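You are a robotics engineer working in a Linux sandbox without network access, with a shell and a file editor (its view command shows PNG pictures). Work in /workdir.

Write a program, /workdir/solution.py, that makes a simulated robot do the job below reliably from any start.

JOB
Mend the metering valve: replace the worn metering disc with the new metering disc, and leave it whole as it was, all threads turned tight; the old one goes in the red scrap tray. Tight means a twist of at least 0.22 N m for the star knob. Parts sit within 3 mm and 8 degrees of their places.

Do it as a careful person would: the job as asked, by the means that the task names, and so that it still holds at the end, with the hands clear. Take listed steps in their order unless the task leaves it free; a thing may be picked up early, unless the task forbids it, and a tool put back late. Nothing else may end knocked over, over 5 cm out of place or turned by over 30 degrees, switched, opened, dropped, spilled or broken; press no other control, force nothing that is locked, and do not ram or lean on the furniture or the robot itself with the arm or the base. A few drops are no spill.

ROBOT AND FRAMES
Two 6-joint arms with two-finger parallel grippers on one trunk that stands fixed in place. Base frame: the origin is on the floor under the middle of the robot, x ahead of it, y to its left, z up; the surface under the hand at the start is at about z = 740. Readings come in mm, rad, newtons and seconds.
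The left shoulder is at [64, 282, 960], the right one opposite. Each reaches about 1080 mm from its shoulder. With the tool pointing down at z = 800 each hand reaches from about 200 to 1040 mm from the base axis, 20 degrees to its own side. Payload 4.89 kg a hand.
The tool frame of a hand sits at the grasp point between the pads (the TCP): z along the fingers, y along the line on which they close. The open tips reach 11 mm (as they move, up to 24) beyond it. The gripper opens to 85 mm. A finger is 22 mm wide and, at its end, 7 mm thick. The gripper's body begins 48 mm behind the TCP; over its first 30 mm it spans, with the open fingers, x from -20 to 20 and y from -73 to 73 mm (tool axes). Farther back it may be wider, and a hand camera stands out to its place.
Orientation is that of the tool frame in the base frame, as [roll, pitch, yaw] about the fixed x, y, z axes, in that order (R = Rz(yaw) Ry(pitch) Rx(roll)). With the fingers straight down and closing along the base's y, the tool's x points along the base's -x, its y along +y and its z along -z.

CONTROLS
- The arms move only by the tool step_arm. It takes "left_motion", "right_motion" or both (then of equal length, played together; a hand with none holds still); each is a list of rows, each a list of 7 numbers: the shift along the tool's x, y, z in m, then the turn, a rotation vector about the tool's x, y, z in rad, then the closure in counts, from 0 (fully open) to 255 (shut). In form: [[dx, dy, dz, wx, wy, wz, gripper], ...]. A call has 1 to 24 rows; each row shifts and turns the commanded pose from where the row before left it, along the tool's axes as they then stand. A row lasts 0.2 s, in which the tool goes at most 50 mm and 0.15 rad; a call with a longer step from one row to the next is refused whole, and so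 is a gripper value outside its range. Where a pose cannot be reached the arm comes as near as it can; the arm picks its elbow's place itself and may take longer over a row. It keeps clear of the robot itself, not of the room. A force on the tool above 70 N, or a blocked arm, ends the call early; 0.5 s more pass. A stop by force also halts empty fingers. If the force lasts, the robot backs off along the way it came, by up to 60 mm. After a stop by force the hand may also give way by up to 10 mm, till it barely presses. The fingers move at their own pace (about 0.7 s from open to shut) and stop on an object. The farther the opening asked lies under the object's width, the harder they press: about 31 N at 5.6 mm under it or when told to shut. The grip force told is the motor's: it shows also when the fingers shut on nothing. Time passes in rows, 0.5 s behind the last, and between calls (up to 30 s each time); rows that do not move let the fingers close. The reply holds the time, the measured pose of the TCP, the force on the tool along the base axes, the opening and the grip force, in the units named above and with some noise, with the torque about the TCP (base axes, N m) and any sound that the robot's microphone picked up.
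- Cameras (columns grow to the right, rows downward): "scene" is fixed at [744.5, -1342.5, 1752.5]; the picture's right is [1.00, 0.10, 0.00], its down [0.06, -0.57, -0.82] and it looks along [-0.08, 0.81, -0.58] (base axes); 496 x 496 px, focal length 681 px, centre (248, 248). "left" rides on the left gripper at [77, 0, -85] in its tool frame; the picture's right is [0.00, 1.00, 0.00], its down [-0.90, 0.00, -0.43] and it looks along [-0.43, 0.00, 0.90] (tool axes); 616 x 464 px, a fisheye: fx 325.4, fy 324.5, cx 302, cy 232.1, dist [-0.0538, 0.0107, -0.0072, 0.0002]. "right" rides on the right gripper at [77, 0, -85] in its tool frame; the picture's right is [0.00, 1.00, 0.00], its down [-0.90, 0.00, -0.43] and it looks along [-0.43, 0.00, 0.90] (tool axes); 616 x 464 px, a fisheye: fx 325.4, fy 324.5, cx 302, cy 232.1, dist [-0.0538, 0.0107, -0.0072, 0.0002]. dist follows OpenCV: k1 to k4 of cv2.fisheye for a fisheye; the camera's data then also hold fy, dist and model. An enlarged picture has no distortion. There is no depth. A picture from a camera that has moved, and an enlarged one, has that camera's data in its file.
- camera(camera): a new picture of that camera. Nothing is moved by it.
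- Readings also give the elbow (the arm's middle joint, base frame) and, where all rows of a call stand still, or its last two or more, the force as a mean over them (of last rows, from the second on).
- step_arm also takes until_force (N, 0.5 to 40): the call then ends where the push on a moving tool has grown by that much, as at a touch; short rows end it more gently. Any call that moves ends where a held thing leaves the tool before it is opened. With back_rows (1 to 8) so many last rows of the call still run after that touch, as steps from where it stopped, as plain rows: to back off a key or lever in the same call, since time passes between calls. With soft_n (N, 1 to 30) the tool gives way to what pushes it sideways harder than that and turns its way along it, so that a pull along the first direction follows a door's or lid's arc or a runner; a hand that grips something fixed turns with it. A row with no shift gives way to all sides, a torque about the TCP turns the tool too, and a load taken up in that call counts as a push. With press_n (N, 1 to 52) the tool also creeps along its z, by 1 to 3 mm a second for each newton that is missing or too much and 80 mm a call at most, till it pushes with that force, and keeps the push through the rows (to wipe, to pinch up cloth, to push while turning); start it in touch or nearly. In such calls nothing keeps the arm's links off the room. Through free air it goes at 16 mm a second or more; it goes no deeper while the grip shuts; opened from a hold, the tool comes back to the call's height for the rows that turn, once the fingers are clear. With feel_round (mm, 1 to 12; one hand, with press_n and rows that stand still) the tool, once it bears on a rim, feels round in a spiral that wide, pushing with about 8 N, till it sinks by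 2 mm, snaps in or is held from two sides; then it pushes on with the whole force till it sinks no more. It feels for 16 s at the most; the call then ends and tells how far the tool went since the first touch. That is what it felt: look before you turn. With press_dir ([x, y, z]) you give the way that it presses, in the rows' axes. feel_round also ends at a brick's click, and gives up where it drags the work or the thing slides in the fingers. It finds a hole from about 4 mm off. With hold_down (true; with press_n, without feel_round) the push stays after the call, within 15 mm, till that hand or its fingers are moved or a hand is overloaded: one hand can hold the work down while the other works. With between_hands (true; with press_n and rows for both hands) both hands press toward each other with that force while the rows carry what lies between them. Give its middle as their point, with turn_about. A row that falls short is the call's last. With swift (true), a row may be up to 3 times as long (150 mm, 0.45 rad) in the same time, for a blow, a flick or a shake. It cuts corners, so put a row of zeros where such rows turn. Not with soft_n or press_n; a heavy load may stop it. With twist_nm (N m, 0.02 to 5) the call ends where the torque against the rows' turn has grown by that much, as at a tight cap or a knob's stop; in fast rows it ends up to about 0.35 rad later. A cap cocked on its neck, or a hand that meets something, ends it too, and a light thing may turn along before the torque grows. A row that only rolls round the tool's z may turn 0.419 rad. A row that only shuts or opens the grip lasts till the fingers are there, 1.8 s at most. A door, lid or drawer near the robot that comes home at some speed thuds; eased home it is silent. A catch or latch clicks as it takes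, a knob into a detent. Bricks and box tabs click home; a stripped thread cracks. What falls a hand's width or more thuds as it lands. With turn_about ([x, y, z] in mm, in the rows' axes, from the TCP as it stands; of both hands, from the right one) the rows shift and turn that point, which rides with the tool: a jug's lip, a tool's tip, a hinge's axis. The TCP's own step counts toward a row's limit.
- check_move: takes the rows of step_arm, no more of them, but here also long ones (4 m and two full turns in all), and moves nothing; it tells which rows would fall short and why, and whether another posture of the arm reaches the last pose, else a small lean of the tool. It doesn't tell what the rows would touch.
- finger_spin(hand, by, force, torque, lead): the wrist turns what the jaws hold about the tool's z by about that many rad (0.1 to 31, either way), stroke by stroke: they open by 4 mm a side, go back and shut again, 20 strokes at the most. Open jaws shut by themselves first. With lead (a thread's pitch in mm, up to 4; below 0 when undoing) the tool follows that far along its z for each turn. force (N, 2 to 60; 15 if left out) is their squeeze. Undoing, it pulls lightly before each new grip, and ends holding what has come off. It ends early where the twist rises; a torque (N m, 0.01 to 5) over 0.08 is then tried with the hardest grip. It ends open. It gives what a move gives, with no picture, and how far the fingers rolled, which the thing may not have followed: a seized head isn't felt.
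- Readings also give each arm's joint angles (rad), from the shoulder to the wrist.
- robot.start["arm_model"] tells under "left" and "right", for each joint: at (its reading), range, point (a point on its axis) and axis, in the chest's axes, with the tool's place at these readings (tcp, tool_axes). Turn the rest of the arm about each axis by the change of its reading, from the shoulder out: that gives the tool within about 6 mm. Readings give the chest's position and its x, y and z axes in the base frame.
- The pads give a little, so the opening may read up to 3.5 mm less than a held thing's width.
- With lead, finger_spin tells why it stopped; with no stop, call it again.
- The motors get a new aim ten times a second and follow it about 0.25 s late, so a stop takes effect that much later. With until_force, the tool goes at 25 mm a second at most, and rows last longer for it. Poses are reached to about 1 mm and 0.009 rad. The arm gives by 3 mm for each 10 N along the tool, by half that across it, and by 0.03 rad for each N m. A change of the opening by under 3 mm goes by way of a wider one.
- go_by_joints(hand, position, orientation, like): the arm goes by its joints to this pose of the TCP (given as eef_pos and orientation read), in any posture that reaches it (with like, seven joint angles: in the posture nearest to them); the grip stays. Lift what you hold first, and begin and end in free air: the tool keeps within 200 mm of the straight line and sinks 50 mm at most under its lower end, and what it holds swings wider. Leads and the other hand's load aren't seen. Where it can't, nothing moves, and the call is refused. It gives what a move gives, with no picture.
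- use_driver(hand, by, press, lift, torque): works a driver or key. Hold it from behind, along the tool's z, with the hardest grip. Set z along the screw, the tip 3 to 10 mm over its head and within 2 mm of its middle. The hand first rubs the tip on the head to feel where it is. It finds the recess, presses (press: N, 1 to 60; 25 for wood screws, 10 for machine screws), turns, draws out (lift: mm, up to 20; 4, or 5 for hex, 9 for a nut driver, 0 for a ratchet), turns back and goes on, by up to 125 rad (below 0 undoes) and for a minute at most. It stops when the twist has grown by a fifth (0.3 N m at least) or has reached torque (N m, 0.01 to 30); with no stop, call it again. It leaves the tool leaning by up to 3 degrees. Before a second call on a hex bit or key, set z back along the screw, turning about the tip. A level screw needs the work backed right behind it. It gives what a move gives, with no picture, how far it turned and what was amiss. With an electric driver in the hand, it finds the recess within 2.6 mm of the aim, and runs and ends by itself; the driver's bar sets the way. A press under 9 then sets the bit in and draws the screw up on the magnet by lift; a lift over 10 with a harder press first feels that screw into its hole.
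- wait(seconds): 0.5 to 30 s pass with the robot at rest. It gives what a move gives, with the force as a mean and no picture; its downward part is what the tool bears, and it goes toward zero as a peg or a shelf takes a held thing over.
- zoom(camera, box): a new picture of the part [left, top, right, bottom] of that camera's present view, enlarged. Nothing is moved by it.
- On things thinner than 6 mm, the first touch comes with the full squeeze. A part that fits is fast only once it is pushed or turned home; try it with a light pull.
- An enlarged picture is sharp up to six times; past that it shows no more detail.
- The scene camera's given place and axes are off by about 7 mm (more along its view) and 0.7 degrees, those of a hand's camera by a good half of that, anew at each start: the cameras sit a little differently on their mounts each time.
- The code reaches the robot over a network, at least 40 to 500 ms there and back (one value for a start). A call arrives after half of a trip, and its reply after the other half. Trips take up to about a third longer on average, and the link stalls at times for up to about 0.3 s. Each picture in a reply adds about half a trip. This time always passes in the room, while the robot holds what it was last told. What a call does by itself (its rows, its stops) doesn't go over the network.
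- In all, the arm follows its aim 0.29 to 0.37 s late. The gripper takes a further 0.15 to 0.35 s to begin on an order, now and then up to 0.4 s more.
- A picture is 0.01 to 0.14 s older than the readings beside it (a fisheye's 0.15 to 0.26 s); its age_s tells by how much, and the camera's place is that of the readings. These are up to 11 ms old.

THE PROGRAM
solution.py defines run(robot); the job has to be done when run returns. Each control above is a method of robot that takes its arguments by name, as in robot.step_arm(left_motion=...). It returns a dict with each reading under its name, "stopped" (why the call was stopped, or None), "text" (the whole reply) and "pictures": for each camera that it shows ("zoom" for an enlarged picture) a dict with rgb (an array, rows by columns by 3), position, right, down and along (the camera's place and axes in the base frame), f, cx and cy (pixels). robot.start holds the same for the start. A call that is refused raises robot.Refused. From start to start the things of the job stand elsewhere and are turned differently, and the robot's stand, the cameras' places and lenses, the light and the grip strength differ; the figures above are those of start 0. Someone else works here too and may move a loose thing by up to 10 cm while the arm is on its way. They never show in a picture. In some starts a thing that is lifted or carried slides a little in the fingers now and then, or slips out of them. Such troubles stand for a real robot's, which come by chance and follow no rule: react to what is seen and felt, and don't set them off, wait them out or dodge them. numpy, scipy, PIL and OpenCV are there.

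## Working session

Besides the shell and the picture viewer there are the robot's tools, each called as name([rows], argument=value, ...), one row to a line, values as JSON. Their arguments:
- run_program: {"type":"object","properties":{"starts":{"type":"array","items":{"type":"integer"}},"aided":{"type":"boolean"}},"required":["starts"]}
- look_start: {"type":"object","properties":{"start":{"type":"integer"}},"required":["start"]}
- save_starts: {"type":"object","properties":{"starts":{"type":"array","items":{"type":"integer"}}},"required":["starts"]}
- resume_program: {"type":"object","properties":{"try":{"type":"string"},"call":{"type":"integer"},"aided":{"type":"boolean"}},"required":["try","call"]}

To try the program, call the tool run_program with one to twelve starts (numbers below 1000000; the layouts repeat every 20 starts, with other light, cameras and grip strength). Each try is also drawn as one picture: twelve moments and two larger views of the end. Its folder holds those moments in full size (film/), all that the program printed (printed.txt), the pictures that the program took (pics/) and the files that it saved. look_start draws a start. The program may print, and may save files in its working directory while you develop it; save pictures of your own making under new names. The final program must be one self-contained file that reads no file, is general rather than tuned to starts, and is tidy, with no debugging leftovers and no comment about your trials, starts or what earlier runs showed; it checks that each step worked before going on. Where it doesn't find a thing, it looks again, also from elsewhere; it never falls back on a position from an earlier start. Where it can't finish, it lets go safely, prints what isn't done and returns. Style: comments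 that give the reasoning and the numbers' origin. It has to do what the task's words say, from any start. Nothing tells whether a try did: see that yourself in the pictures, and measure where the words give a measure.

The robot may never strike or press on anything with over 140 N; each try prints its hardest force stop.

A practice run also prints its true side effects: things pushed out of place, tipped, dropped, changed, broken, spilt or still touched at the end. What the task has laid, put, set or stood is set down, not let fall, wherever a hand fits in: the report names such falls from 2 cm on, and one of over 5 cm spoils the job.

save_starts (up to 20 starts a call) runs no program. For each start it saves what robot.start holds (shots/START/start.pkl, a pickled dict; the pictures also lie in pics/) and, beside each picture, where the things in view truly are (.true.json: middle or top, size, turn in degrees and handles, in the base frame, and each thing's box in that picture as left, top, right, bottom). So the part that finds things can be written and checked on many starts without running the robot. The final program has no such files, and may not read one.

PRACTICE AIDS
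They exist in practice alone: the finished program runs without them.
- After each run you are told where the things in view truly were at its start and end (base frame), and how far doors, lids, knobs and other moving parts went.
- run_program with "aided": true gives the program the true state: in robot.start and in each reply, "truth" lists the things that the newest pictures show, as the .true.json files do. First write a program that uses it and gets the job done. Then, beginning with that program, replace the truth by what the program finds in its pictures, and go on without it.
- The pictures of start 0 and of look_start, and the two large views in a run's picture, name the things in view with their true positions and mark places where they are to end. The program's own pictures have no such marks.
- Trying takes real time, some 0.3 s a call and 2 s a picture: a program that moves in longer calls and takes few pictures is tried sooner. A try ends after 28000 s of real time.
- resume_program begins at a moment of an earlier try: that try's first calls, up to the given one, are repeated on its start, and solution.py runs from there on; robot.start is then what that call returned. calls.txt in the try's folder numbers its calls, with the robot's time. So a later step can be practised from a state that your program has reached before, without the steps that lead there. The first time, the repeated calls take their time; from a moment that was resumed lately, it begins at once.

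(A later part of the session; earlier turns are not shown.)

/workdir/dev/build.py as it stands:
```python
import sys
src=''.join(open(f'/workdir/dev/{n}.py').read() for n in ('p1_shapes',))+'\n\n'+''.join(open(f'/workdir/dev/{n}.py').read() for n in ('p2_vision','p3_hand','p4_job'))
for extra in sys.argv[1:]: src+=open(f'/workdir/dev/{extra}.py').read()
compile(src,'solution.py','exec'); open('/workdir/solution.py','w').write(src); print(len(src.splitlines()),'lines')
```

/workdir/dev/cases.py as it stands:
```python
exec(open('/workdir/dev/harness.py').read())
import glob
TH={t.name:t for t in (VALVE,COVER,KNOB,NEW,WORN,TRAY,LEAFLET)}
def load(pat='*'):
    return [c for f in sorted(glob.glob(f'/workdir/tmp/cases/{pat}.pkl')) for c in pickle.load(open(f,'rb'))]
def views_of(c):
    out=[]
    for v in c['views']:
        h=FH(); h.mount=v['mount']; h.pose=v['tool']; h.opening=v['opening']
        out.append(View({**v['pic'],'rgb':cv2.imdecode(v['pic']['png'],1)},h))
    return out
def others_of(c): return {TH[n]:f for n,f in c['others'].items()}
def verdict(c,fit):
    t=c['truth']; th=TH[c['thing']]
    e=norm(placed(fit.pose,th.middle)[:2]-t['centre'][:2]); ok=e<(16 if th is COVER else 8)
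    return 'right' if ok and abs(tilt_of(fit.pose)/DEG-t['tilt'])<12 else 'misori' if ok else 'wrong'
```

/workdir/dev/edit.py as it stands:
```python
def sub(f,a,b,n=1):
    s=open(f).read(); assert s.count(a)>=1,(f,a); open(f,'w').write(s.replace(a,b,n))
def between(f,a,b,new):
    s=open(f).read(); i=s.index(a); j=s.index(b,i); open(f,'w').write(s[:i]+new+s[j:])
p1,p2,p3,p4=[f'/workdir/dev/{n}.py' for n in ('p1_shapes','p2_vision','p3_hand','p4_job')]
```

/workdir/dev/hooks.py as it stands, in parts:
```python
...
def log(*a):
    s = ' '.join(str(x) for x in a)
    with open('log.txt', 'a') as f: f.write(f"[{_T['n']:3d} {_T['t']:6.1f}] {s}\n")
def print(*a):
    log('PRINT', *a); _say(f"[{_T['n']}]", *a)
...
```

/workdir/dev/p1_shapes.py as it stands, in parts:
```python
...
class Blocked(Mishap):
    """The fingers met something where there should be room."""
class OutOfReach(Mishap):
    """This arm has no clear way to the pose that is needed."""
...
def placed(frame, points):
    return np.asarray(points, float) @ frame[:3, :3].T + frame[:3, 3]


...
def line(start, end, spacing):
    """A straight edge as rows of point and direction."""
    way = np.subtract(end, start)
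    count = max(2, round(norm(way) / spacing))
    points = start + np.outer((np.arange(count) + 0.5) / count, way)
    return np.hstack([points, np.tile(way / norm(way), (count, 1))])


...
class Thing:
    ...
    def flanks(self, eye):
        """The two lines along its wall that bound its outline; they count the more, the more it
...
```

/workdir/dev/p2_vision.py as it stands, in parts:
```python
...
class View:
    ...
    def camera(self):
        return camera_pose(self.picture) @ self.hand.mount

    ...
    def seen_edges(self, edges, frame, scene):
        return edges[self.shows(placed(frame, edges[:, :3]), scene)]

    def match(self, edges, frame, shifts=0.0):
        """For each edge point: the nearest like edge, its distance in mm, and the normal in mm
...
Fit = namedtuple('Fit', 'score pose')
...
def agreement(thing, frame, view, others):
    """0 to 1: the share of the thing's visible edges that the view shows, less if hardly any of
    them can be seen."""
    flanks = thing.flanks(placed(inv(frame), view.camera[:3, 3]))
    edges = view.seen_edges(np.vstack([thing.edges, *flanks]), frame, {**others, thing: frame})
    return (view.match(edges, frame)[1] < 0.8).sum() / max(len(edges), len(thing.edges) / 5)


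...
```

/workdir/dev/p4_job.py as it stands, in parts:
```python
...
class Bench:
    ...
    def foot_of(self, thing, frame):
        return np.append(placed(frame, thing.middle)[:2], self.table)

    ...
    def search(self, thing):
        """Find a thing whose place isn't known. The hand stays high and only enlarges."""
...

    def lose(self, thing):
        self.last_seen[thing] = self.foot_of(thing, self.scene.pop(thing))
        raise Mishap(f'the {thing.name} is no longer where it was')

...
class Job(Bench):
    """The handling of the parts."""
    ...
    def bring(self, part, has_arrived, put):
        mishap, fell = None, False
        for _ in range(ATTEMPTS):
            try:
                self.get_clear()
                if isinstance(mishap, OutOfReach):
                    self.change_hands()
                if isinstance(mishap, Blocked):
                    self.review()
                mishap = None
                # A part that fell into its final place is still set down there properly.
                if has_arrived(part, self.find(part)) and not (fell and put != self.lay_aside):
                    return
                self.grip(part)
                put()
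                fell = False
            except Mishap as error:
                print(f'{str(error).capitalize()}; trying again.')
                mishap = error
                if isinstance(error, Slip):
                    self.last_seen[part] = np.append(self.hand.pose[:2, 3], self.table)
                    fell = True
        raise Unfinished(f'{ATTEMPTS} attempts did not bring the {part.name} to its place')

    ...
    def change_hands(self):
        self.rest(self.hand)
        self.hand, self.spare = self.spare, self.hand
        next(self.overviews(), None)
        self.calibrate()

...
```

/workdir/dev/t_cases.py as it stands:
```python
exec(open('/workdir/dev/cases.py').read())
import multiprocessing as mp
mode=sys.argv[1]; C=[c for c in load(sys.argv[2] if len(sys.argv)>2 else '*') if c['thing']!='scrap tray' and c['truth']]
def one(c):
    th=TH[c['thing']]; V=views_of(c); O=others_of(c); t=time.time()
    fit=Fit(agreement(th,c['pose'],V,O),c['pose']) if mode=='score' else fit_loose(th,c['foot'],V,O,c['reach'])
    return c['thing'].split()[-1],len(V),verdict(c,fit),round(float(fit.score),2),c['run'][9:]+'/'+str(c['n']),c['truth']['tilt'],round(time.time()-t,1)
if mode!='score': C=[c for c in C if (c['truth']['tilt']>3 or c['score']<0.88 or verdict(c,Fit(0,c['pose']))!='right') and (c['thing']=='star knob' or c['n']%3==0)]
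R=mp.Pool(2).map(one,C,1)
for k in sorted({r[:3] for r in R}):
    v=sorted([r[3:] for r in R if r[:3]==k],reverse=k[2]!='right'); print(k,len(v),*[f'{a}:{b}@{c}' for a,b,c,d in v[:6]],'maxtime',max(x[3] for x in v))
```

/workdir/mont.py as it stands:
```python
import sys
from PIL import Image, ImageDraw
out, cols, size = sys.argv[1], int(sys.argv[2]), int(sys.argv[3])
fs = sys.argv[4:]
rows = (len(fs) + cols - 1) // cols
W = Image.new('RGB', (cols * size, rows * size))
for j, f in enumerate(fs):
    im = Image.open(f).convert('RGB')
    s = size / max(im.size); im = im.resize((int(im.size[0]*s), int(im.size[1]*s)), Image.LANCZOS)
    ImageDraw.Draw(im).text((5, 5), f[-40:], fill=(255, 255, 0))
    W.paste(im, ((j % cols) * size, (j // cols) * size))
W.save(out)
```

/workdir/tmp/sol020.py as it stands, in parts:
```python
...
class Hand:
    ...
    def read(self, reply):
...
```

```bash
cd /workdir; python dev/build.py; cat > dev/t_across.py <<'EOF'
exec(open('/workdir/dev/cases.py').read())
import multiprocessing as mp
C=[c for c in load(sys.argv[1] if len(sys.argv)>1 else '*') if c['truth'] and c['score']>0.5]
def one(c):
    th=TH[c['thing']]; V=views_of(c); O=others_of(c); out=[]
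    for view in V:
        frame=c['pose']; flanks = th.flanks(placed(inv(frame), view.camera[:3, 3]))
        edges = view.seen_edges(np.vstack([th.edges, *flanks]), frame, {**O, th: frame})
        _,miss,n=view.match(edges,frame); n=n[miss<0.8]; n=n/norm(n,axis=1,keepdims=True)
        a=np.linalg.eigvalsh(n.T@n)[0]
        out.append((c['thing'].split()[-1],verdict(c,Fit(0,c['pose'])),round(a,1),round(a/max(1,len(n)),2),round(float(c['score']),2),c['run'][:3]+c['run'][9:]+'/'+str(c['n']),c['truth']['tilt']))
    return out
R=sum(mp.Pool(2).map(one,C,4),[])
for k in sorted({r[:2] for r in R}):
    v=sorted([r[2:] for r in R if r[:2]==k]); print(k,len(v),*[f'{a}|{s}|{sc}:{b}@{c}' for a,s,sc,b,c in v[:7]], 'median',np.median([x[0] for x in v]))
EOF
timeout 500 python dev/t_across.py
```

```text
1524 lines
('cover', 'misori') 2 18.3|0.28|0.5:0169/85@180 22.7|0.28|0.5:0169/85@180 median 20.5
('cover', 'right') 174 34.4|0.32|0.77:01717/41@180 35.4|0.41|0.67:01616/73@180 39.7|0.36|0.77:01717/41@180 41.0|0.31|0.85:0169/88@180 41.6|0.4|0.76:01717/40@180 45.0|0.41|0.68:01616/104@180 45.0|0.43|0.67:01616/102@180 median 121.1
('disc', 'right') 139 52.4|0.46|0.96:01614/51@131 58.1|0.45|0.94:0167/51@133 59.4|0.48|0.96:0167/52@133 60.4|0.49|0.96:0167/55@133 62.0|0.47|1.0:0166/51@172 64.0|0.48|1.0:01618/51@180 64.5|0.48|1.0:0166/52@172 median 110.7
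('disc', 'wrong') 24 33.0|0.45|0.54:01717/79@90 33.2|0.44|0.54:01717/71@90 34.2|0.44|0.57:01717/109@90 34.4|0.45|0.56:01717/90@90 34.9|0.45|0.58:01717/49@90 34.9|0.47|0.55:01717/108@90 35.0|0.48|0.53:01717/70@90 median 37.15
('knob', 'misori') 8 26.1|0.35|0.73:0166/114@180 31.8|0.47|0.87:0169/35@37 34.6|0.4|0.99:0167/109@180 37.4|0.45|0.89:01615/88@180 40.2|0.48|0.87:0169/35@37 41.7|0.47|0.88:01613/34@180 41.9|0.46|0.96:01614/31@180 median 38.8
('knob', 'right') 176 1.7|0.02|0.7:01615/29@90 36.5|0.39|0.96:01612/33@0 36.8|0.42|0.9:01717/30@0 39.0|0.43|1.0:01618/33@0 39.8|0.44|0.89:01612/91@0 40.0|0.46|0.99:01615/77@0 40.1|0.46|0.99:01615/32@0 median 44.3
('knob', 'wrong') 35 0.0|0.0|0.55:01610/130@180 0.0|0.0|0.55:01610/44@180 0.0|0.0|0.55:01610/55@180 0.0|0.0|0.59:01610/94@180 0.0|0.0|0.61:01611/33@90 0.0|0.0|0.61:01617/96@180 0.0|0.0|0.62:01610/119@180 median 0.2
('tray', 'right') 69 29.1|0.3|0.63:01610/11@0 29.3|0.32|0.6:01616/12@0 29.5|0.31|0.61:01716/12@0 38.2|0.35|0.71:01618/12@0 40.1|0.34|0.75:0166/60@0 40.2|0.38|0.69:01617/12@0 40.5|0.36|0.73:0169/12@0 median 49.8
```

```bash
cd /workdir; cat > tmp/e.py <<'EOF'
exec(open('/workdir/dev/edit.py').read())
sub(p2, '''    return (view.match(edges, frame)[1] < 0.8).sum() / max(len(edges), len(thing.edges) / 5)
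''', '''    _, miss, normals = view.match(edges, frame)
    normals = normals[miss < 0.8] / norm(normals[miss < 0.8], axis=1, keepdims=True)
    # Edges that all run one way match any straight line. A right fit has 25 or more points
    # that run across its main direction.
    across = np.linalg.eigvalsh(normals.T @ normals)[0]
    return len(normals) / max(len(edges), len(thing.edges) / 5) * min(1, across / 12)
''')
sub(p4, '''    def lose(self, thing):
        self.last_seen[thing] = self.foot_of(thing, self.scene.pop(thing))
        raise''', '''    def forget(self, thing):
        """Have it searched for anew, beginning where it was."""
        if thing in self.scene:
            self.last_seen[thing] = self.foot_of(thing, self.scene.pop(thing))

    def lose(self, thing):
        self.forget(thing)
        raise''')
sub(p4, '''                    self.change_hands()
''', '''                    self.change_hands()
                    self.forget(part)
''')
EOF
python tmp/e.py; python dev/build.py; (timeout 560 python dev/t_cases.py fit) 2>&1 | cut -c1-260
```

```text
1535 lines
('cover', 1, 'right') 4 0.86:12/39@40 0.94:7/93@6 0.96:16/93@180 0.97:15/72@7 maxtime 7.1
('cover', 1, 'wrong') 4 0.27:18/39@30 0.2:16/84@180 0.13:16/78@180 0.07:17/36@180 maxtime 15.4
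('cover', 2, 'right') 12 0.76:16/102@180 0.77:16/108@180 0.77:16/96@180 0.94:13/63@7 0.94:18/42@30 0.95:13/45@7 maxtime 15.8
('disc', 1, 'right') 14 0.81:12/66@0 0.84:12/21@0 0.84:17/18@0 0.84:17/18@0 0.85:17/96@90 0.85:18/21@0 maxtime 7.5
('disc', 1, 'wrong') 9 0.77:17/105@90 0.66:17/93@90 0.65:17/102@90 0.62:17/99@90 0.61:17/117@90 0.2:16/45@0 maxtime 7.2
('disc', 2, 'right') 5 0.96:17/81@90 0.96:17/84@90 0.96:17/87@90 0.97:14/51@131 1.0:18/51@180 maxtime 5.3
('knob', 1, 'misori') 3 0.99:7/109@180 0.98:14/31@180 0.95:13/34@180 maxtime 0.2
('knob', 1, 'right') 18 0.85:6/114@180 0.86:18/93@90 0.93:15/29@90 0.93:6/34@180 0.97:14/90@90 0.98:15/88@180 maxtime 5.0
('knob', 1, 'wrong') 43 0.65:10/31@180 0.63:10/82@180 0.57:10/32@180 0.53:11/56@90 0.49:16/74@17 0.47:16/126@17 maxtime 2.9
('knob', 2, 'right') 27 0.95:16/37@17 0.96:16/115@17 0.96:16/167@17 0.96:16/89@17 0.97:13/37@90 0.97:16/128@17 maxtime 3.8
('knob', 2, 'wrong') 25 0.6:11/79@90 0.52:10/33@180 0.47:11/68@90 0.45:17/108@180 0.4:10/83@180 0.28:11/34@90 maxtime 3.4
```

```bash
cd /workdir; python dev/build.py; cat dev/t_one.py; grep -n "fit105\|fit093\|fit102" runs/017_start17/log.txt | cut -c1-220; python mont.py tmp/m1.png 3 460 runs/017_start17/fits/fit105.jpg runs/017_start17/fits/fit093.jpg runs/016_start10/fits/fit031.jpg
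```

```text
1535 lines
exec(open('/workdir/dev/cases.py').read())
import multiprocessing as mp
C=[c for c in load(sys.argv[1]) if c['truth'] and c['truth']['tilt']>3 and norm(c['foot'][:2]-c['truth']['centre'][:2])<c['reach']+10][:int(sys.argv[2])]
def one(c):
    th=TH[c['thing']]; V=views_of(c); O=others_of(c); t=time.time()
    fit=fit_loose(th,c['foot'],V,O,c['reach'])
    return f"{c['n']} {c['thing'][-5:]} v{len(V)} reach {c['reach']} was {c['score']:.2f} now {fit.score:.2f} {verdict(c,fit)} mid {placed(fit.pose,th.middle).round(1)} tilt {tilt_of(fit.pose)/DEG:.0f} true {c['truth']['centre']} {c['truth']['tilt']} {time.time()-t:.1f}s"
print('\n'.join(mp.Pool(2).map(one,C,1)))
352:[263  741.9]  fit_loose fit093 worn metering disc 0.38 [417.5,-15.6,822.6] tilt 151.7 yaw -66.6 mid [411.1,-11.6,808.6] 7.8s  | true c [432.0, -41.0, 808.0] z [777.0, 839.0] tilt 90 yaw 5.0
382:[283  815.3]  fit_loose fit102 worn metering disc 0.35 [417.2,-15.0,826.0] tilt 153.3 yaw -41.5 mid [411.6,-10.5,811.7] 4.3s  | true c [432.0, -41.0, 808.0] z [777.0, 839.0] tilt 90 yaw 5.0
390:[288  836.2]  fit_loose fit105 worn metering disc 0.72 [428.3,-26.3,817.9] tilt 91.0 yaw 11.5 mid [429.6,-42.2,817.6] 5.0s  | true c [432.0, -41.0, 808.0] z [777.0, 839.0] tilt 90 yaw 5.0
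```

View /workdir/tmp/m1.png

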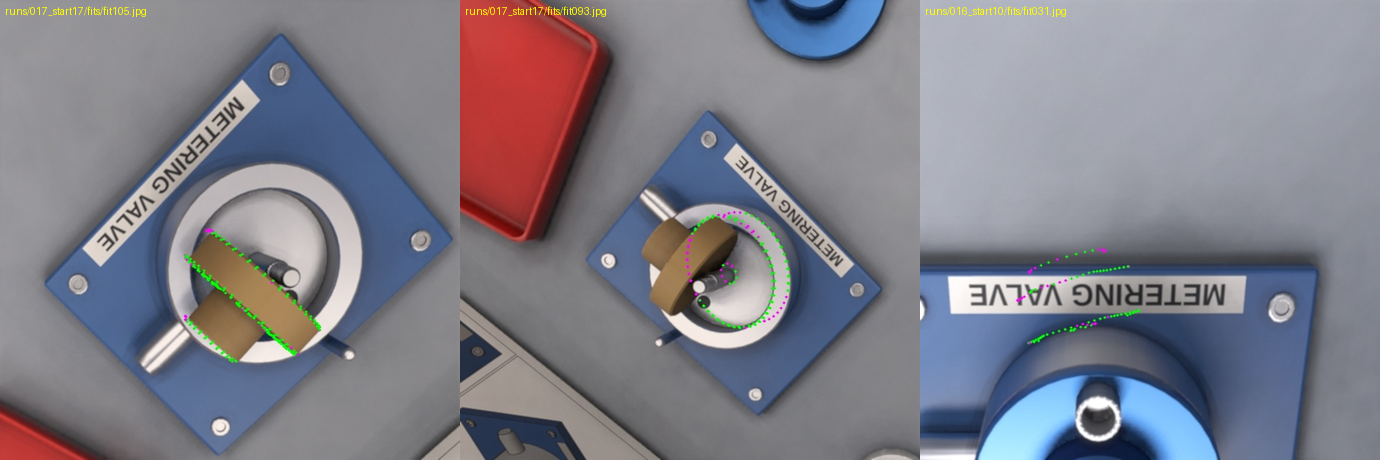

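```bash
cd /workdir; cat > dev/faults.py <<'EOF'


# ---- forced faults (dev only) ----
_F = {'n': {}}
_grip = Job.grip
def _g(self, part):
    step = 7 - len(self.steps); _F['n'][step] = _F['n'].get(step, 0) + 1
    pick = int(abs(self.hand.robot.start['left_eef_pos'][0]) * 10) % 6
    if _F['n'][step] == 1 and step == pick: raise OutOfReach('FORCED out of reach')
    if _F['n'][step] == 1 and step == (pick + 2) % 6: raise Blocked('FORCED block')
    return _grip(self, part)
Job.grip = _g
EOF
python dev/build.py hooks drops faults
```

```text
1671 lines
```

run_program(starts=[51,54,16,48,58,11,12,13], aided=true)

```text
start 51: the program ran to its end; ended at 1634 s after 723 calls; force stops 0; side effects: mv knob on the floor; picture: runs/026_start51/film.png
truly, at the start (base frame, mm): new metering disc middle [585.0, 250.0, 756.0], turned 130.0 degrees; valve cover middle [606.0, 83.0, 804.0], turned -45.0 degrees; star knob middle [601.0, 78.0, 827.0], turned -45.0 degrees; scrap top [749.0, 1.0, 744.0], turned -16.0 degrees; valve leaflet middle [771.0, 299.0, 873.0], turned -51.0 degrees; red scrap tray middle [749.0, 1.0, 751.0], turned -16.0 degrees
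truly, at the end (base frame, mm): valve cover middle [606.0, 83.0, 804.0], turned -45.0 degrees; star knob middle [215.0, 449.0, 18.0], turned -58.0 degrees; worn metering disc middle [758.0, -2.0, 760.0], turned 177.0 degrees; scrap top [757.0, -1.0, 744.0], turned -14.0 degrees; door lever middle [573.0, 801.0, 1021.0], turned to -0.0 degrees (shut 0.0, open 40.0)
truly, parts that move: door lever turns from 0 (shut) to 40 (open) degrees: -0 at the start, -0 to -0 on the way, -0 at the end; brown mailer left inner wall turns from 90 (shut) to 0 (open) degrees: 0 at the start, 0 to 0 on the way, 0 at the end
[80] The star knob slipped out of the fingers; trying again.
[132] Forced block; trying again.
[165] The valve cover slipped out of the fingers; trying again.
[214] The worn metering disc slipped out of the fingers; trying again.
[239] The worn metering disc slipped out of the fingers; trying again.
[318] The new metering disc slipped out of the fingers; trying again.
[364] The valve cover slipped out of the fingers; trying again.
[401] Forced out of reach; trying again.
[438] The star knob slipped out of the fingers; trying again.
[474] The star knob is no longer where it was; trying again.
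[512] The star knob is no longer where it was; trying again.
[550] The star knob is no longer where it was; trying again.
[585] The star knob is no longer where it was; trying again.
[596] The star knob is no longer where it was; trying again.
[634] The star knob is no longer where it was; trying again.
[653] The star knob is no longer where it was; trying again.
[675] The star knob is no longer where it was; trying again.
[710] The star knob is no longer where it was; trying again.
[721] The star knob is no longer where it was; trying again.
[721] Giving up: 12 attempts did not bring the star knob to its place. Not done: turn the star knob tight; see that the worn disc is still in the tray
calls 723 sim 1633s real 2055s

start 54: the program ran to its end; ended at 1275 s after 622 calls; force stops 0; side effects: none; picture: runs/026_start54/film.png
truly, at the start (base frame, mm): new metering disc middle [395.0, 186.0, 756.0], turned -56.0 degrees; valve cover middle [438.0, -20.0, 804.0], turned -90.0 degrees; star knob middle [430.0, -20.0, 827.0], turned -90.0 degrees; scrap top [348.0, -210.0, 744.0], turned -123.0 degrees; valve leaflet middle [631.0, -60.0, 873.0], turned -92.0 degrees; red scrap tray middle [348.0, -210.0, 751.0], turned -123.0 degrees; address label middle [481.0, -510.0, 815.0], turned -90.0 degrees; door lever middle [922.0, 511.0, 1021.0], turned to -0.0 degrees (shut 0.0, open 40.0); label feeder middle [526.0, -510.0, 777.0], turned -90.0 degrees
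truly, at the end (base frame, mm): valve cover middle [438.0, -20.0, 804.0], turned -90.0 degrees; star knob middle [430.0, -20.0, 827.0], turned -23.0 degrees; worn metering disc middle [334.0, -230.0, 760.0], turned -89.0 degrees; scrap top [335.0, -230.0, 744.0], turned -113.0 degrees; address label middle [481.0, -510.0, 815.0], turned -90.0 degrees; label feeder middle [526.0, -510.0, 777.0], turned -90.0 degrees; brown mailer left inner wall middle [340.0, -611.0, 741.0], turned to 0.0 degrees (shut 90.0, open 0.0); brown mailer left wall top middle [340.0, -645.0, 741.0], turned to 0.0 degrees (shut 90.0, open 0.0); brown mailer left back ear middle [427.0, -690.0, 741.0], turned to 0.0 degrees (shut 90.0, open 0.0); brown mailer left outer wall middle [340.0, -680.0, 741.0], turned to -0.0 degrees (shut 90.0, open 0.0); brown mailer left lid wing middle [515.0, -700.0, 741.0], turned to 0.0 degrees (shut 90.0, open 0.0); brown mailer left front ear middle [253.0, -690.0, 741.0], turned to -0.0 degrees (shut 90.0, open 0.0); brown mailer back wall middle [428.0, -800.0, 741.0], turned to -0.0 degrees (shut 90.0, open 0.0); brown mailer middle [340.0, -800.0, 741.0], turned -90.0 degrees; brown mailer lid middle [514.0, -800.0, 741.0], turned to -0.0 degrees (shut 90.0, open 0.0)
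truly, parts that move: door lever turns from 0 (shut) to 40 (open) degrees: -0 at the start, -0 to -0 on the way, -0 at the end; brown mailer left inner wall turns from 90 (shut) to 0 (open) degrees: 0 at the start, 0 to 0 on the way, 0 at the end; brown mailer left wall top turns from 90 (shut) to 0 (open) degrees: 0 at the start, 0 to 0 on the way, 0 at the end; brown mailer left back ear turns from 90 (shut) to 0 (open) degrees: 0 at the start, 0 to 0 on the way, 0 at the end; brown mailer left outer wall turns from 90 (shut) to 0 (open) degrees: -0 at the start, -0 to -0 on the way, -0 at the end; brown mailer left lid wing turns from 90 (shut) to 0 (open) degrees: 0 at the start, 0 to 0 on the way, 0 at the end; brown mailer back wall turns from 90 (shut) to 0 (open) degrees: -0 at the start, -0 to -0 on the way, -0 at the end; brown mailer lid turns from 90 (shut) to 0 (open) degrees: -0 at the start, -0 to -0 on the way, -0 at the end
[74] The star knob slipped out of the fingers; trying again.
[118] The valve cover slipped out of the fingers; trying again.
[137] The valve cover slipped out of the fingers; trying again.
[176] Forced out of reach; trying again.
[219] The worn metering disc slipped out of the fingers; trying again.
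[301] The new metering disc slipped out of the fingers; trying again.
[317] The fingers met something on their way to the new metering disc; trying again.
[401] Forced block; trying again.
[435] The valve cover is no longer where it was; trying again.
[455] The valve cover slipped out of the fingers; trying again.
[500] The star knob slipped out of the fingers; trying again.
[620] The new disc is in, the valve is closed and the worn disc is in the scrap tray.
calls 622 sim 1275s real 1172s

start 16: the program ran to its end; ended at 1025 s after 519 calls; force stops 0; side effects: none; picture: runs/026_start16/film.png
truly, at the start (base frame, mm): new metering disc middle [310.0, 180.0, 756.0], turned -62.0 degrees; valve cover middle [438.0, -20.0, 804.0], turned -90.0 degrees; star knob middle [430.0, -20.0, 827.0], turned -90.0 degrees; scrap top [369.0, -221.0, 744.0], turned -93.0 degrees; valve leaflet middle [737.0, 30.0, 873.0], turned -85.0 degrees; address label middle [481.0, -510.0, 815.0], turned -90.0 degrees; door lever middle [922.0, 511.0, 1021.0], turned to -0.0 degrees (shut 0.0, open 40.0); label feeder middle [526.0, -510.0, 777.0], turned -90.0 degrees; red scrap tray middle [369.0, -221.0, 751.0], turned -93.0 degrees
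truly, at the end (base frame, mm): valve cover middle [437.0, -20.0, 804.0], turned -90.0 degrees; star knob middle [430.0, -20.0, 827.0], turned -145.0 degrees; worn metering disc middle [368.0, -224.0, 760.0], turned -108.0 degrees; scrap top [369.0, -221.0, 744.0], turned -93.0 degrees; address label middle [481.0, -510.0, 815.0], turned -90.0 degrees; label feeder middle [526.0, -510.0, 777.0], turned -90.0 degrees; brown mailer left inner wall middle [340.0, -611.0, 741.0], turned to 0.0 degrees (shut 90.0, open 0.0); brown mailer left wall top middle [340.0, -645.0, 741.0], turned to 0.0 degrees (shut 90.0, open 0.0); brown mailer left back ear middle [427.0, -690.0, 741.0], turned to 0.0 degrees (shut 90.0, open 0.0); brown mailer left outer wall middle [340.0, -680.0, 741.0], turned to -0.0 degrees (shut 90.0, open 0.0); brown mailer left lid wing middle [515.0, -700.0, 741.0], turned to 0.0 degrees (shut 90.0, open 0.0); brown mailer left front ear middle [253.0, -690.0, 741.0], turned to -0.0 degrees (shut 90.0, open 0.0); brown mailer back wall middle [428.0, -800.0, 741.0], turned to -0.0 degrees (shut 90.0, open 0.0); brown mailer middle [340.0, -800.0, 741.0], turned -90.0 degrees; brown mailer lid middle [514.0, -800.0, 741.0], turned to -0.0 degrees (shut 90.0, open 0.0)
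truly, parts that move: door lever turns from 0 (shut) to 40 (open) degrees: -0 at the start, -0 to -0 on the way, -0 at the end; brown mailer left inner wall turns from 90 (shut) to 0 (open) degrees: 0 at the start, 0 to 0 on the way, 0 at the end; brown mailer left wall top turns from 90 (shut) to 0 (open) degrees: 0 at the start, 0 to 0 on the way, 0 at the end; brown mailer left back ear turns from 90 (shut) to 0 (open) degrees: 0 at the start, 0 to 0 on the way, 0 at the end; brown mailer left outer wall turns from 90 (shut) to 0 (open) degrees: -0 at the start, -0 to -0 on the way, -0 at the end; brown mailer left lid wing turns from 90 (shut) to 0 (open) degrees: 0 at the start, 0 to 0 on the way, 0 at the end; brown mailer back wall turns from 90 (shut) to 0 (open) degrees: -0 at the start, -0 to -0 on the way, -0 at the end; brown mailer lid turns from 90 (shut) to 0 (open) degrees: -0 at the start, -0 to -0 on the way, -0 at the end
[75] The star knob slipped out of the fingers; trying again.
[117] Forced out of reach; trying again.
[154] The valve cover slipped out of the fingers; trying again.
[186] The worn metering disc slipped out of the fingers; trying again.
[255] Forced block; trying again.
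[300] The new metering disc slipped out of the fingers; trying again.
[312] The new metering disc is no longer where it was; trying again.
[373] The valve cover slipped out of the fingers; trying again.
[387] The valve cover is no longer where it was; trying again.
[432] The star knob slipped out of the fingers; trying again.
[517] The new disc is in, the valve is closed and the worn disc is in the scrap tray.
calls 519 sim 1025s real 1011s

start 48: the program ran to its end; ended at 959 s after 393 calls; force stops 0; side effects: mv disc on the floor; picture: runs/026_start48/film.png
truly, at the start (base frame, mm): new metering disc middle [434.0, 22.0, 756.0], turned 28.0 degrees; valve cover middle [606.0, 83.0, 804.0], turned -45.0 degrees; star knob middle [601.0, 78.0, 827.0], turned -45.0 degrees; scrap top [643.0, -113.0, 744.0], turned -11.0 degrees; valve leaflet middle [809.0, 262.0, 873.0], turned -42.0 degrees; red scrap tray middle [643.0, -113.0, 751.0], turned -11.0 degrees
truly, at the end (base frame, mm): new metering disc middle [155.0, -235.0, 16.0], turned 170.0 degrees; valve cover middle [460.0, 170.0, 752.0], turned -44.0 degrees; star knob middle [566.0, 218.0, 750.0], turned 61.0 degrees; worn metering disc middle [643.0, -114.0, 760.0], turned -56.0 degrees; scrap top [643.0, -114.0, 744.0], turned -11.0 degrees
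truly, parts that move: door lever turns from 0 (shut) to 40 (open) degrees: -0 at the start, -0 to -0 on the way, -0 at the end; brown mailer left inner wall turns from 90 (shut) to 0 (open) degrees: 0 at the start, 0 to 0 on the way, 0 at the end; brown mailer left wall top turns from 90 (shut) to 0 (open) degrees: 0 at the start, 0 to 0 on the way, 0 at the end
[74] The star knob slipped out of the fingers; trying again.
[108] Forced block; trying again.
[141] The valve cover slipped out of the fingers; trying again.
[190] The worn metering disc slipped out of the fingers; trying again.
[269] The new metering disc slipped out of the fingers; trying again.
[281] The new metering disc is no longer where it was; trying again.
[292] The new metering disc is no longer where it was; trying again.
[303] The new metering disc is no longer where it was; trying again.
[314] The new metering disc is no longer where it was; trying again.
[325] The new metering disc is no longer where it was; trying again.
[336] The new metering disc is no longer where it was; trying again.
[347] The new metering disc is no longer where it was; trying again.
[358] The new metering disc is no longer where it was; trying again.
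[369] The new metering disc is no longer where it was; trying again.
[380] The new metering disc is no longer where it was; trying again.
[391] The new metering disc is no longer where it was; trying again.
[391] Giving up: 12 attempts did not bring the new metering disc to its place. Not done: put the new disc in; put the cover on; turn the star knob tight; see that the worn disc is still in the tray
calls 393 sim 959s real 1102s

start 58: the program ran to its end; ended at 1240 s after 466 calls; force stops 0; side effects: mv knob on the floor; picture: runs/026_start58/film.png
truly, at the start (base frame, mm): new metering disc middle [464.0, 216.0, 756.0], turned 21.0 degrees; valve cover middle [438.0, -20.0, 804.0], turned -90.0 degrees; star knob middle [430.0, -20.0, 827.0], turned -90.0 degrees; scrap top [424.0, -221.0, 744.0], turned -86.0 degrees; valve leaflet middle [729.0, -20.0, 873.0], turned -100.0 degrees; red scrap tray middle [424.0, -221.0, 751.0], turned -86.0 degrees; address label middle [481.0, -510.0, 815.0], turned -90.0 degrees; label feeder middle [526.0, -510.0, 777.0], turned -90.0 degrees
truly, at the end (base frame, mm): new metering disc middle [464.0, 216.0, 756.0], turned 21.0 degrees; valve cover middle [437.0, -20.0, 804.0], turned -90.0 degrees; star knob middle [735.0, 466.0, 10.0], turned -57.0 degrees; scrap top [424.0, -221.0, 744.0], turned -86.0 degrees; address label middle [481.0, -510.0, 815.0], turned -90.0 degrees; label feeder middle [526.0, -510.0, 777.0], turned -90.0 degrees; brown mailer left inner wall middle [340.0, -611.0, 741.0], turned to 0.0 degrees (shut 90.0, open 0.0); brown mailer left wall top middle [340.0, -645.0, 741.0], turned to 0.0 degrees (shut 90.0, open 0.0); brown mailer left outer wall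 middle [340.0, -680.0, 741.0], turned to -0.0 degrees (shut 90.0, open 0.0); brown mailer left back ear middle [427.0, -690.0, 741.0], turned to 0.0 degrees (shut 90.0, open 0.0); brown mailer left lid wing middle [515.0, -700.0, 741.0], turned to 0.0 degrees (shut 90.0, open 0.0); brown mailer left front ear middle [253.0, -690.0, 741.0], turned to -0.0 degrees (shut 90.0, open 0.0); brown mailer back wall middle [428.0, -800.0, 741.0], turned to -0.0 degrees (shut 90.0, open 0.0); brown mailer middle [340.0, -800.0, 741.0], turned -90.0 degrees; brown mailer lid middle [514.0, -800.0, 741.0], turned to -0.0 degrees (shut 90.0, open 0.0)
truly, parts that move: brown mailer left inner wall turns from 90 (shut) to 0 (open) degrees: 0 at the start, 0 to 0 on the way, 0 at the end; brown mailer left wall top turns from 90 (shut) to 0 (open) degrees: 0 at the start, 0 to 0 on the way, 0 at the end; brown mailer left outer wall turns from 90 (shut) to 0 (open) degrees: -0 at the start, -0 to -0 on the way, -0 at the end; brown mailer left back ear turns from 90 (shut) to 0 (open) degrees: 0 at the start, 0 to 0 on the way, 0 at the end; brown mailer left lid wing turns from 90 (shut) to 0 (open) degrees: 0 at the start, 0 to 0 on the way, 0 at the end; brown mailer left front ear turns from 90 (shut) to 0 (open) degrees: -0 at the start, -0 to -0 on the way, -0 at the end; brown mailer back wall turns from 90 (shut) to 0 (open) degrees: -0 at the start, -0 to -0 on the way, -0 at the end; brown mailer lid turns from 90 (shut) to 0 (open) degrees: -0 at the start, -0 to -0 on the way, -0 at the end
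[75] The star knob slipped out of the fingers; trying again.
[115] The star knob is no longer where it was; trying again.
[150] The star knob is no longer where it was; trying again.
[169] The star knob is no longer where it was; trying again.
[207] The star knob is no longer where it was; trying again.
[245] The star knob is no longer where it was; trying again.
[283] The star knob is no longer where it was; trying again.
[321] The star knob is no longer where it was; trying again.
[356] The star knob is no longer where it was; trying again.
[394] The star knob is no longer where it was; trying again.
[429] The star knob is no longer where it was; trying again.
[464] The star knob is no longer where it was; trying again.
[464] Giving up: 12 attempts did not bring the star knob to its place. Not done: take the star knob off; take the cover off; put the worn disc in the scrap tray; put the new disc in; put the cover on; turn the star knob tight; see that the worn disc is still in the tray
calls 466 sim 1240s real 1936s

start 11: the program ran to its end; ended at 1686 s after 792 calls; force stops 0; side effects: mv knob on the floor; picture: runs/026_start11/film.png
truly, at the start (base frame, mm): new metering disc middle [585.0, 250.0, 756.0], turned 130.0 degrees; valve cover middle [606.0, 83.0, 804.0], turned -45.0 degrees; star knob middle [601.0, 78.0, 827.0], turned -45.0 degrees; scrap top [749.0, 1.0, 744.0], turned -16.0 degrees; valve leaflet middle [771.0, 299.0, 873.0], turned -51.0 degrees; red scrap tray middle [749.0, 1.0, 751.0], turned -16.0 degrees
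truly, at the end (base frame, mm): valve cover middle [606.0, 83.0, 804.0], turned -45.0 degrees; worn metering disc middle [749.0, 0.0, 760.0], turned -13.0 degrees; scrap top [749.0, 1.0, 744.0], turned -16.0 degrees; door lever middle [573.0, 801.0, 1021.0], turned to -0.0 degrees (shut 0.0, open 40.0)
truly, parts that move: door lever turns from 0 (shut) to 40 (open) degrees: -0 at the start, -0 to -0 on the way, -0 at the end
[39] Forced block; trying again.
[92] The star knob slipped out of the fingers; trying again.
[138] The valve cover slipped out of the fingers; trying again.
[183] The worn metering disc slipped out of the fingers; trying again.
[210] The worn metering disc slipped out of the fingers; trying again.
[261] The fingers did not close on the new metering disc; trying again.
[268] The new metering disc is no longer where it was; trying again.
[287] The new metering disc slipped out of the fingers; trying again.
[306] The new metering disc slipped out of the fingers; trying again.
[343] Forced out of reach; trying again.
[380] The valve cover slipped out of the fingers; trying again.
[425] The star knob slipped out of the fingers; trying again.
[464] The star knob is no longer where it was; trying again.
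[475] The star knob is no longer where it was; trying again.
[513] The star knob is no longer where it was; trying again.
[548] The star knob is no longer where it was; trying again.
[583] The star knob is no longer where it was; trying again.
[621] The star knob is no longer where it was; trying again.
[659] The star knob is no longer where it was; trying again.
[687] The star knob is no longer where it was; trying again.
[714] The star knob is no longer where it was; trying again.
[752] The star knob is no longer where it was; trying again.
[790] The star knob is no longer where it was; trying again.
[790] Giving up: 12 attempts did not bring the star knob to its place. Not done: turn the star knob tight; see that the worn disc is still in the tray
calls 792 sim 1686s real 2313s

start 12: the program ran to its end; ended at 1205 s after 570 calls; force stops 0; side effects: none; picture: runs/026_start12/film.png
truly, at the start (base frame, mm): new metering disc middle [494.0, 83.0, 756.0], turned -30.0 degrees; valve cover middle [642.0, 118.0, 804.0], turned -45.0 degrees; star knob middle [636.0, 113.0, 827.0], turned -45.0 degrees; scrap top [824.0, 10.0, 744.0], turned -82.0 degrees; valve leaflet middle [701.0, 329.0, 873.0], turned -42.0 degrees; door lever middle [609.0, 837.0, 1021.0], turned to -0.0 degrees (shut 0.0, open 40.0)
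truly, at the end (base frame, mm): valve cover middle [642.0, 119.0, 804.0], turned -45.0 degrees; star knob middle [636.0, 113.0, 827.0], turned 80.0 degrees; worn metering disc middle [853.0, 1.0, 760.0], turned -76.0 degrees; scrap top [853.0, 2.0, 744.0], turned -88.0 degrees; door lever middle [609.0, 837.0, 1021.0], turned to -0.0 degrees (shut 0.0, open 40.0)
truly, parts that move: door lever turns from 0 (shut) to 40 (open) degrees: -0 at the start, -0 to -0 on the way, -0 at the end; brown mailer left inner wall turns from 90 (shut) to 0 (open) degrees: 0 at the start, 0 to 0 on the way, 0 at the end; brown mailer left wall top turns from 90 (shut) to 0 (open) degrees: 0 at the start, 0 to 0 on the way, 0 at the end; brown mailer left back ear turns from 90 (shut) to 0 (open) degrees: 0 at the start, 0 to 0 on the way, 0 at the end
[75] The star knob slipped out of the fingers; trying again.
[125] Forced block; trying again.
[158] The valve cover slipped out of the fingers; trying again.
[180] The valve cover slipped out of the fingers; trying again.
[181] The arm was stopped: stopped in row 1 (right hand): the held thing left the tool; the commanded pose is now the measured one; trying again.
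[246] The worn metering disc slipped out of the fingers; trying again.
[323] The new metering disc slipped out of the fingers; trying again.
[363] The valve cover is no longer where it was; trying again.
[383] The valve cover slipped out of the fingers; trying again.
[420] Forced out of reach; trying again.
[457] The star knob slipped out of the fingers; trying again.
[464] The arm fell short of the place to look; trying again.
[568] The new disc is in, the valve is closed and the worn disc is in the scrap tray.
calls 570 sim 1205s real 1137s

start 13: the program ran to its end; ended at 1054 s after 519 calls; force stops 0; side effects: none; picture: runs/026_start13/film.png
truly, at the start (base frame, mm): new metering disc middle [450.0, 170.0, 756.0], turned -132.0 degrees; valve cover middle [606.0, 83.0, 804.0], turned -45.0 degrees; star knob middle [601.0, 78.0, 827.0], turned -45.0 degrees; scrap top [750.0, -58.0, 744.0], turned -73.0 degrees; valve leaflet middle [753.0, 260.0, 873.0], turned -52.0 degrees; red scrap tray middle [750.0, -58.0, 751.0], turned -73.0 degrees; address label middle [983.0, -233.0, 815.0], turned -45.0 degrees; door lever middle [573.0, 801.0, 1021.0], turned to -0.0 degrees (shut 0.0, open 40.0)
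truly, at the end (base frame, mm): valve cover middle [607.0, 83.0, 804.0], turned -45.0 degrees; star knob middle [601.0, 78.0, 827.0], turned 12.0 degrees; worn metering disc middle [751.0, -59.0, 760.0], turned -58.0 degrees; scrap top [750.0, -57.0, 744.0], turned -74.0 degrees; door lever middle [573.0, 801.0, 1021.0], turned to -0.0 degrees (shut 0.0, open 40.0)
truly, parts that move: door lever turns from 0 (shut) to 40 (open) degrees: -0 at the start, -0 to -0 on the way, -0 at the end; brown mailer left inner wall turns from 90 (shut) to 0 (open) degrees: 0 at the start, 0 to 0 on the way, 0 at the end; brown mailer left wall top turns from 90 (shut) to 0 (open) degrees: 0 at the start, 0 to 0 on the way, 0 at the end
[39] Forced out of reach; trying again.
[106] The star knob slipped out of the fingers; trying again.
[164] The valve cover slipped out of the fingers; trying again.
[203] Forced block; trying again.
[248] The worn metering disc slipped out of the fingers; trying again.
[303] The new metering disc slipped out of the fingers; trying again.
[349] The valve cover slipped out of the fingers; trying again.
[395] The star knob slipped out of the fingers; trying again.
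[517] The new disc is in, the valve is closed and the worn disc is in the scrap tray.
calls 519 sim 1054s real 948s
```

```bash
cd /workdir; cat > tmp/slips.py <<'EOF'
import glob,re,numpy as np,collections
rows=[]
for f in sorted(glob.glob('runs/0[12]*/log.txt')):
    L=open(f).read().split('\n'); run=f.split('/')[1]
    for i,l in enumerate(L):
        m=re.search(r'PRINT The (.*) slipped out',l)
        if not m: continue
        part=m.group(1); forced=any('FORCED DROP' in x for x in L[max(0,i-4):i])
        ps=[re.search(r' p\[([^\]]*)\]',x) for x in L[max(0,i-12):i]]; ps=[np.array(eval(p.group(1))) for p in ps if p]
        if not ps: continue
        step=[x for x in L[:i] if re.search(r'> (lay_aside|discard|put_on_stud|fasten)',x)]
        t=None
        for x in L[i:i+40]:
            if part in x and 'true c' in x and 'fit_' in x: t=x; break
        if not t: rows.append((run,part,forced,None,None,None,None)); continue
        c=np.array(eval(re.search(r'true c (\[[^\]]*\])',t).group(1))); tilt=re.search(r'true c.*tilt (\S+)',t).group(1)
        rows.append((run,part,forced,step[-1].split('> ')[1] if step else '',ps[-1][2]-740,np.hypot(*(c-ps[-1])[:2]),c[2],tilt))
for forced in (False,True):
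    for part in sorted({r[1] for r in rows}):
        R=[r for r in rows if r[1]==part and r[2]==forced and r[4] is not None and (not forced or r[0]>='017')]
        print('forced' if forced else 'natural',part,len(R),'floor',sum(r[6]<700 for r in R),'dist',sorted(int(r[5]) for r in R)[-14:])
        if not forced: print('    ',[(r[0][:3]+r[0][9:],r[3][:3],int(r[4]),int(r[5]),r[7]) for r in R])
EOF
python tmp/slips.py
```

```text
natural new metering disc 7 floor 0 dist [1, 11, 37, 61, 75, 98, 168]
     [('01711', 'put', 56, 1, '0'), ('0179', 'put', 136, 98, '133'), ('01820', 'put', 55, 11, '0'), ('02035', 'put', 93, 61, '0'), ('02340', 'put', 134, 75, '0'), ('02452', 'put', 122, 37, '0'), ('02611', 'put', 156, 168, '0')]
natural star knob 5 floor 0 dist [6, 33, 51, 70, 77]
     [('0159', 'lay', 67, 51, '180'), ('02032', 'put', 97, 70, '180'), ('02459', 'lay', 79, 33, '90'), ('02556', 'lay', 44, 6, '0'), ('02556', 'put', 131, 77, '0')]
natural valve cover 14 floor 0 dist [8, 12, 15, 20, 27, 46, 57, 64, 64, 66, 69, 71, 71, 101]
     [('0150', 'lay', 70, 20, '0'), ('01711', 'lay', 121, 27, '180'), ('0179', 'lay', 94, 64, '8'), ('01822', 'lay', 72, 15, '0'), ('02037', 'put', 98, 66, '0'), ('02039', 'lay', 97, 71, '35'), ('02342', 'put', 131, 64, '0'), ('02347', 'lay', 142, 8, '0'), ('02517', 'lay', 77, 71, '0'), ('02517', 'put', 102, 46, '0'), ('02550', 'put', 140, 69, '9'), ('02553', 'lay', 71, 12, '0'), ('02612', 'lay', 141, 101, '180'), ('02654', 'lay', 81, 57, '8')]
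natural worn metering disc 9 floor 0 dist [0, 0, 0, 1, 2, 41, 48, 71, 95]
     [('0155', 'dis', 115, 0, '0'), ('01719', 'dis', 112, 0, '0'), ('01719', 'dis', 87, 71, '23'), ('01719', 'lay', 84, 41, '0'), ('0179', 'dis', 113, 1, '0'), ('0179', 'dis', 145, 48, '10'), ('02517', 'dis', 140, 2, '0'), ('02611', 'dis', 104, 0, '0'), ('02651', 'lay', 85, 95, '133')]
forced new metering disc 24 floor 3 dist [166, 166, 167, 169, 187, 189, 190, 210, 212, 222, 228, 356, 544, 675]
forced star knob 53 floor 5 dist [184, 187, 188, 194, 202, 208, 245, 264, 294, 412, 536, 616, 1011, 1268]
forced valve cover 48 floor 0 dist [130, 131, 140, 144, 151, 155, 157, 164, 167, 168, 170, 174, 175, 178]
forced worn metering disc 25 floor 0 dist [78, 79, 79, 83, 85, 94, 107, 110, 127, 143, 146, 157, 189, 194]
```

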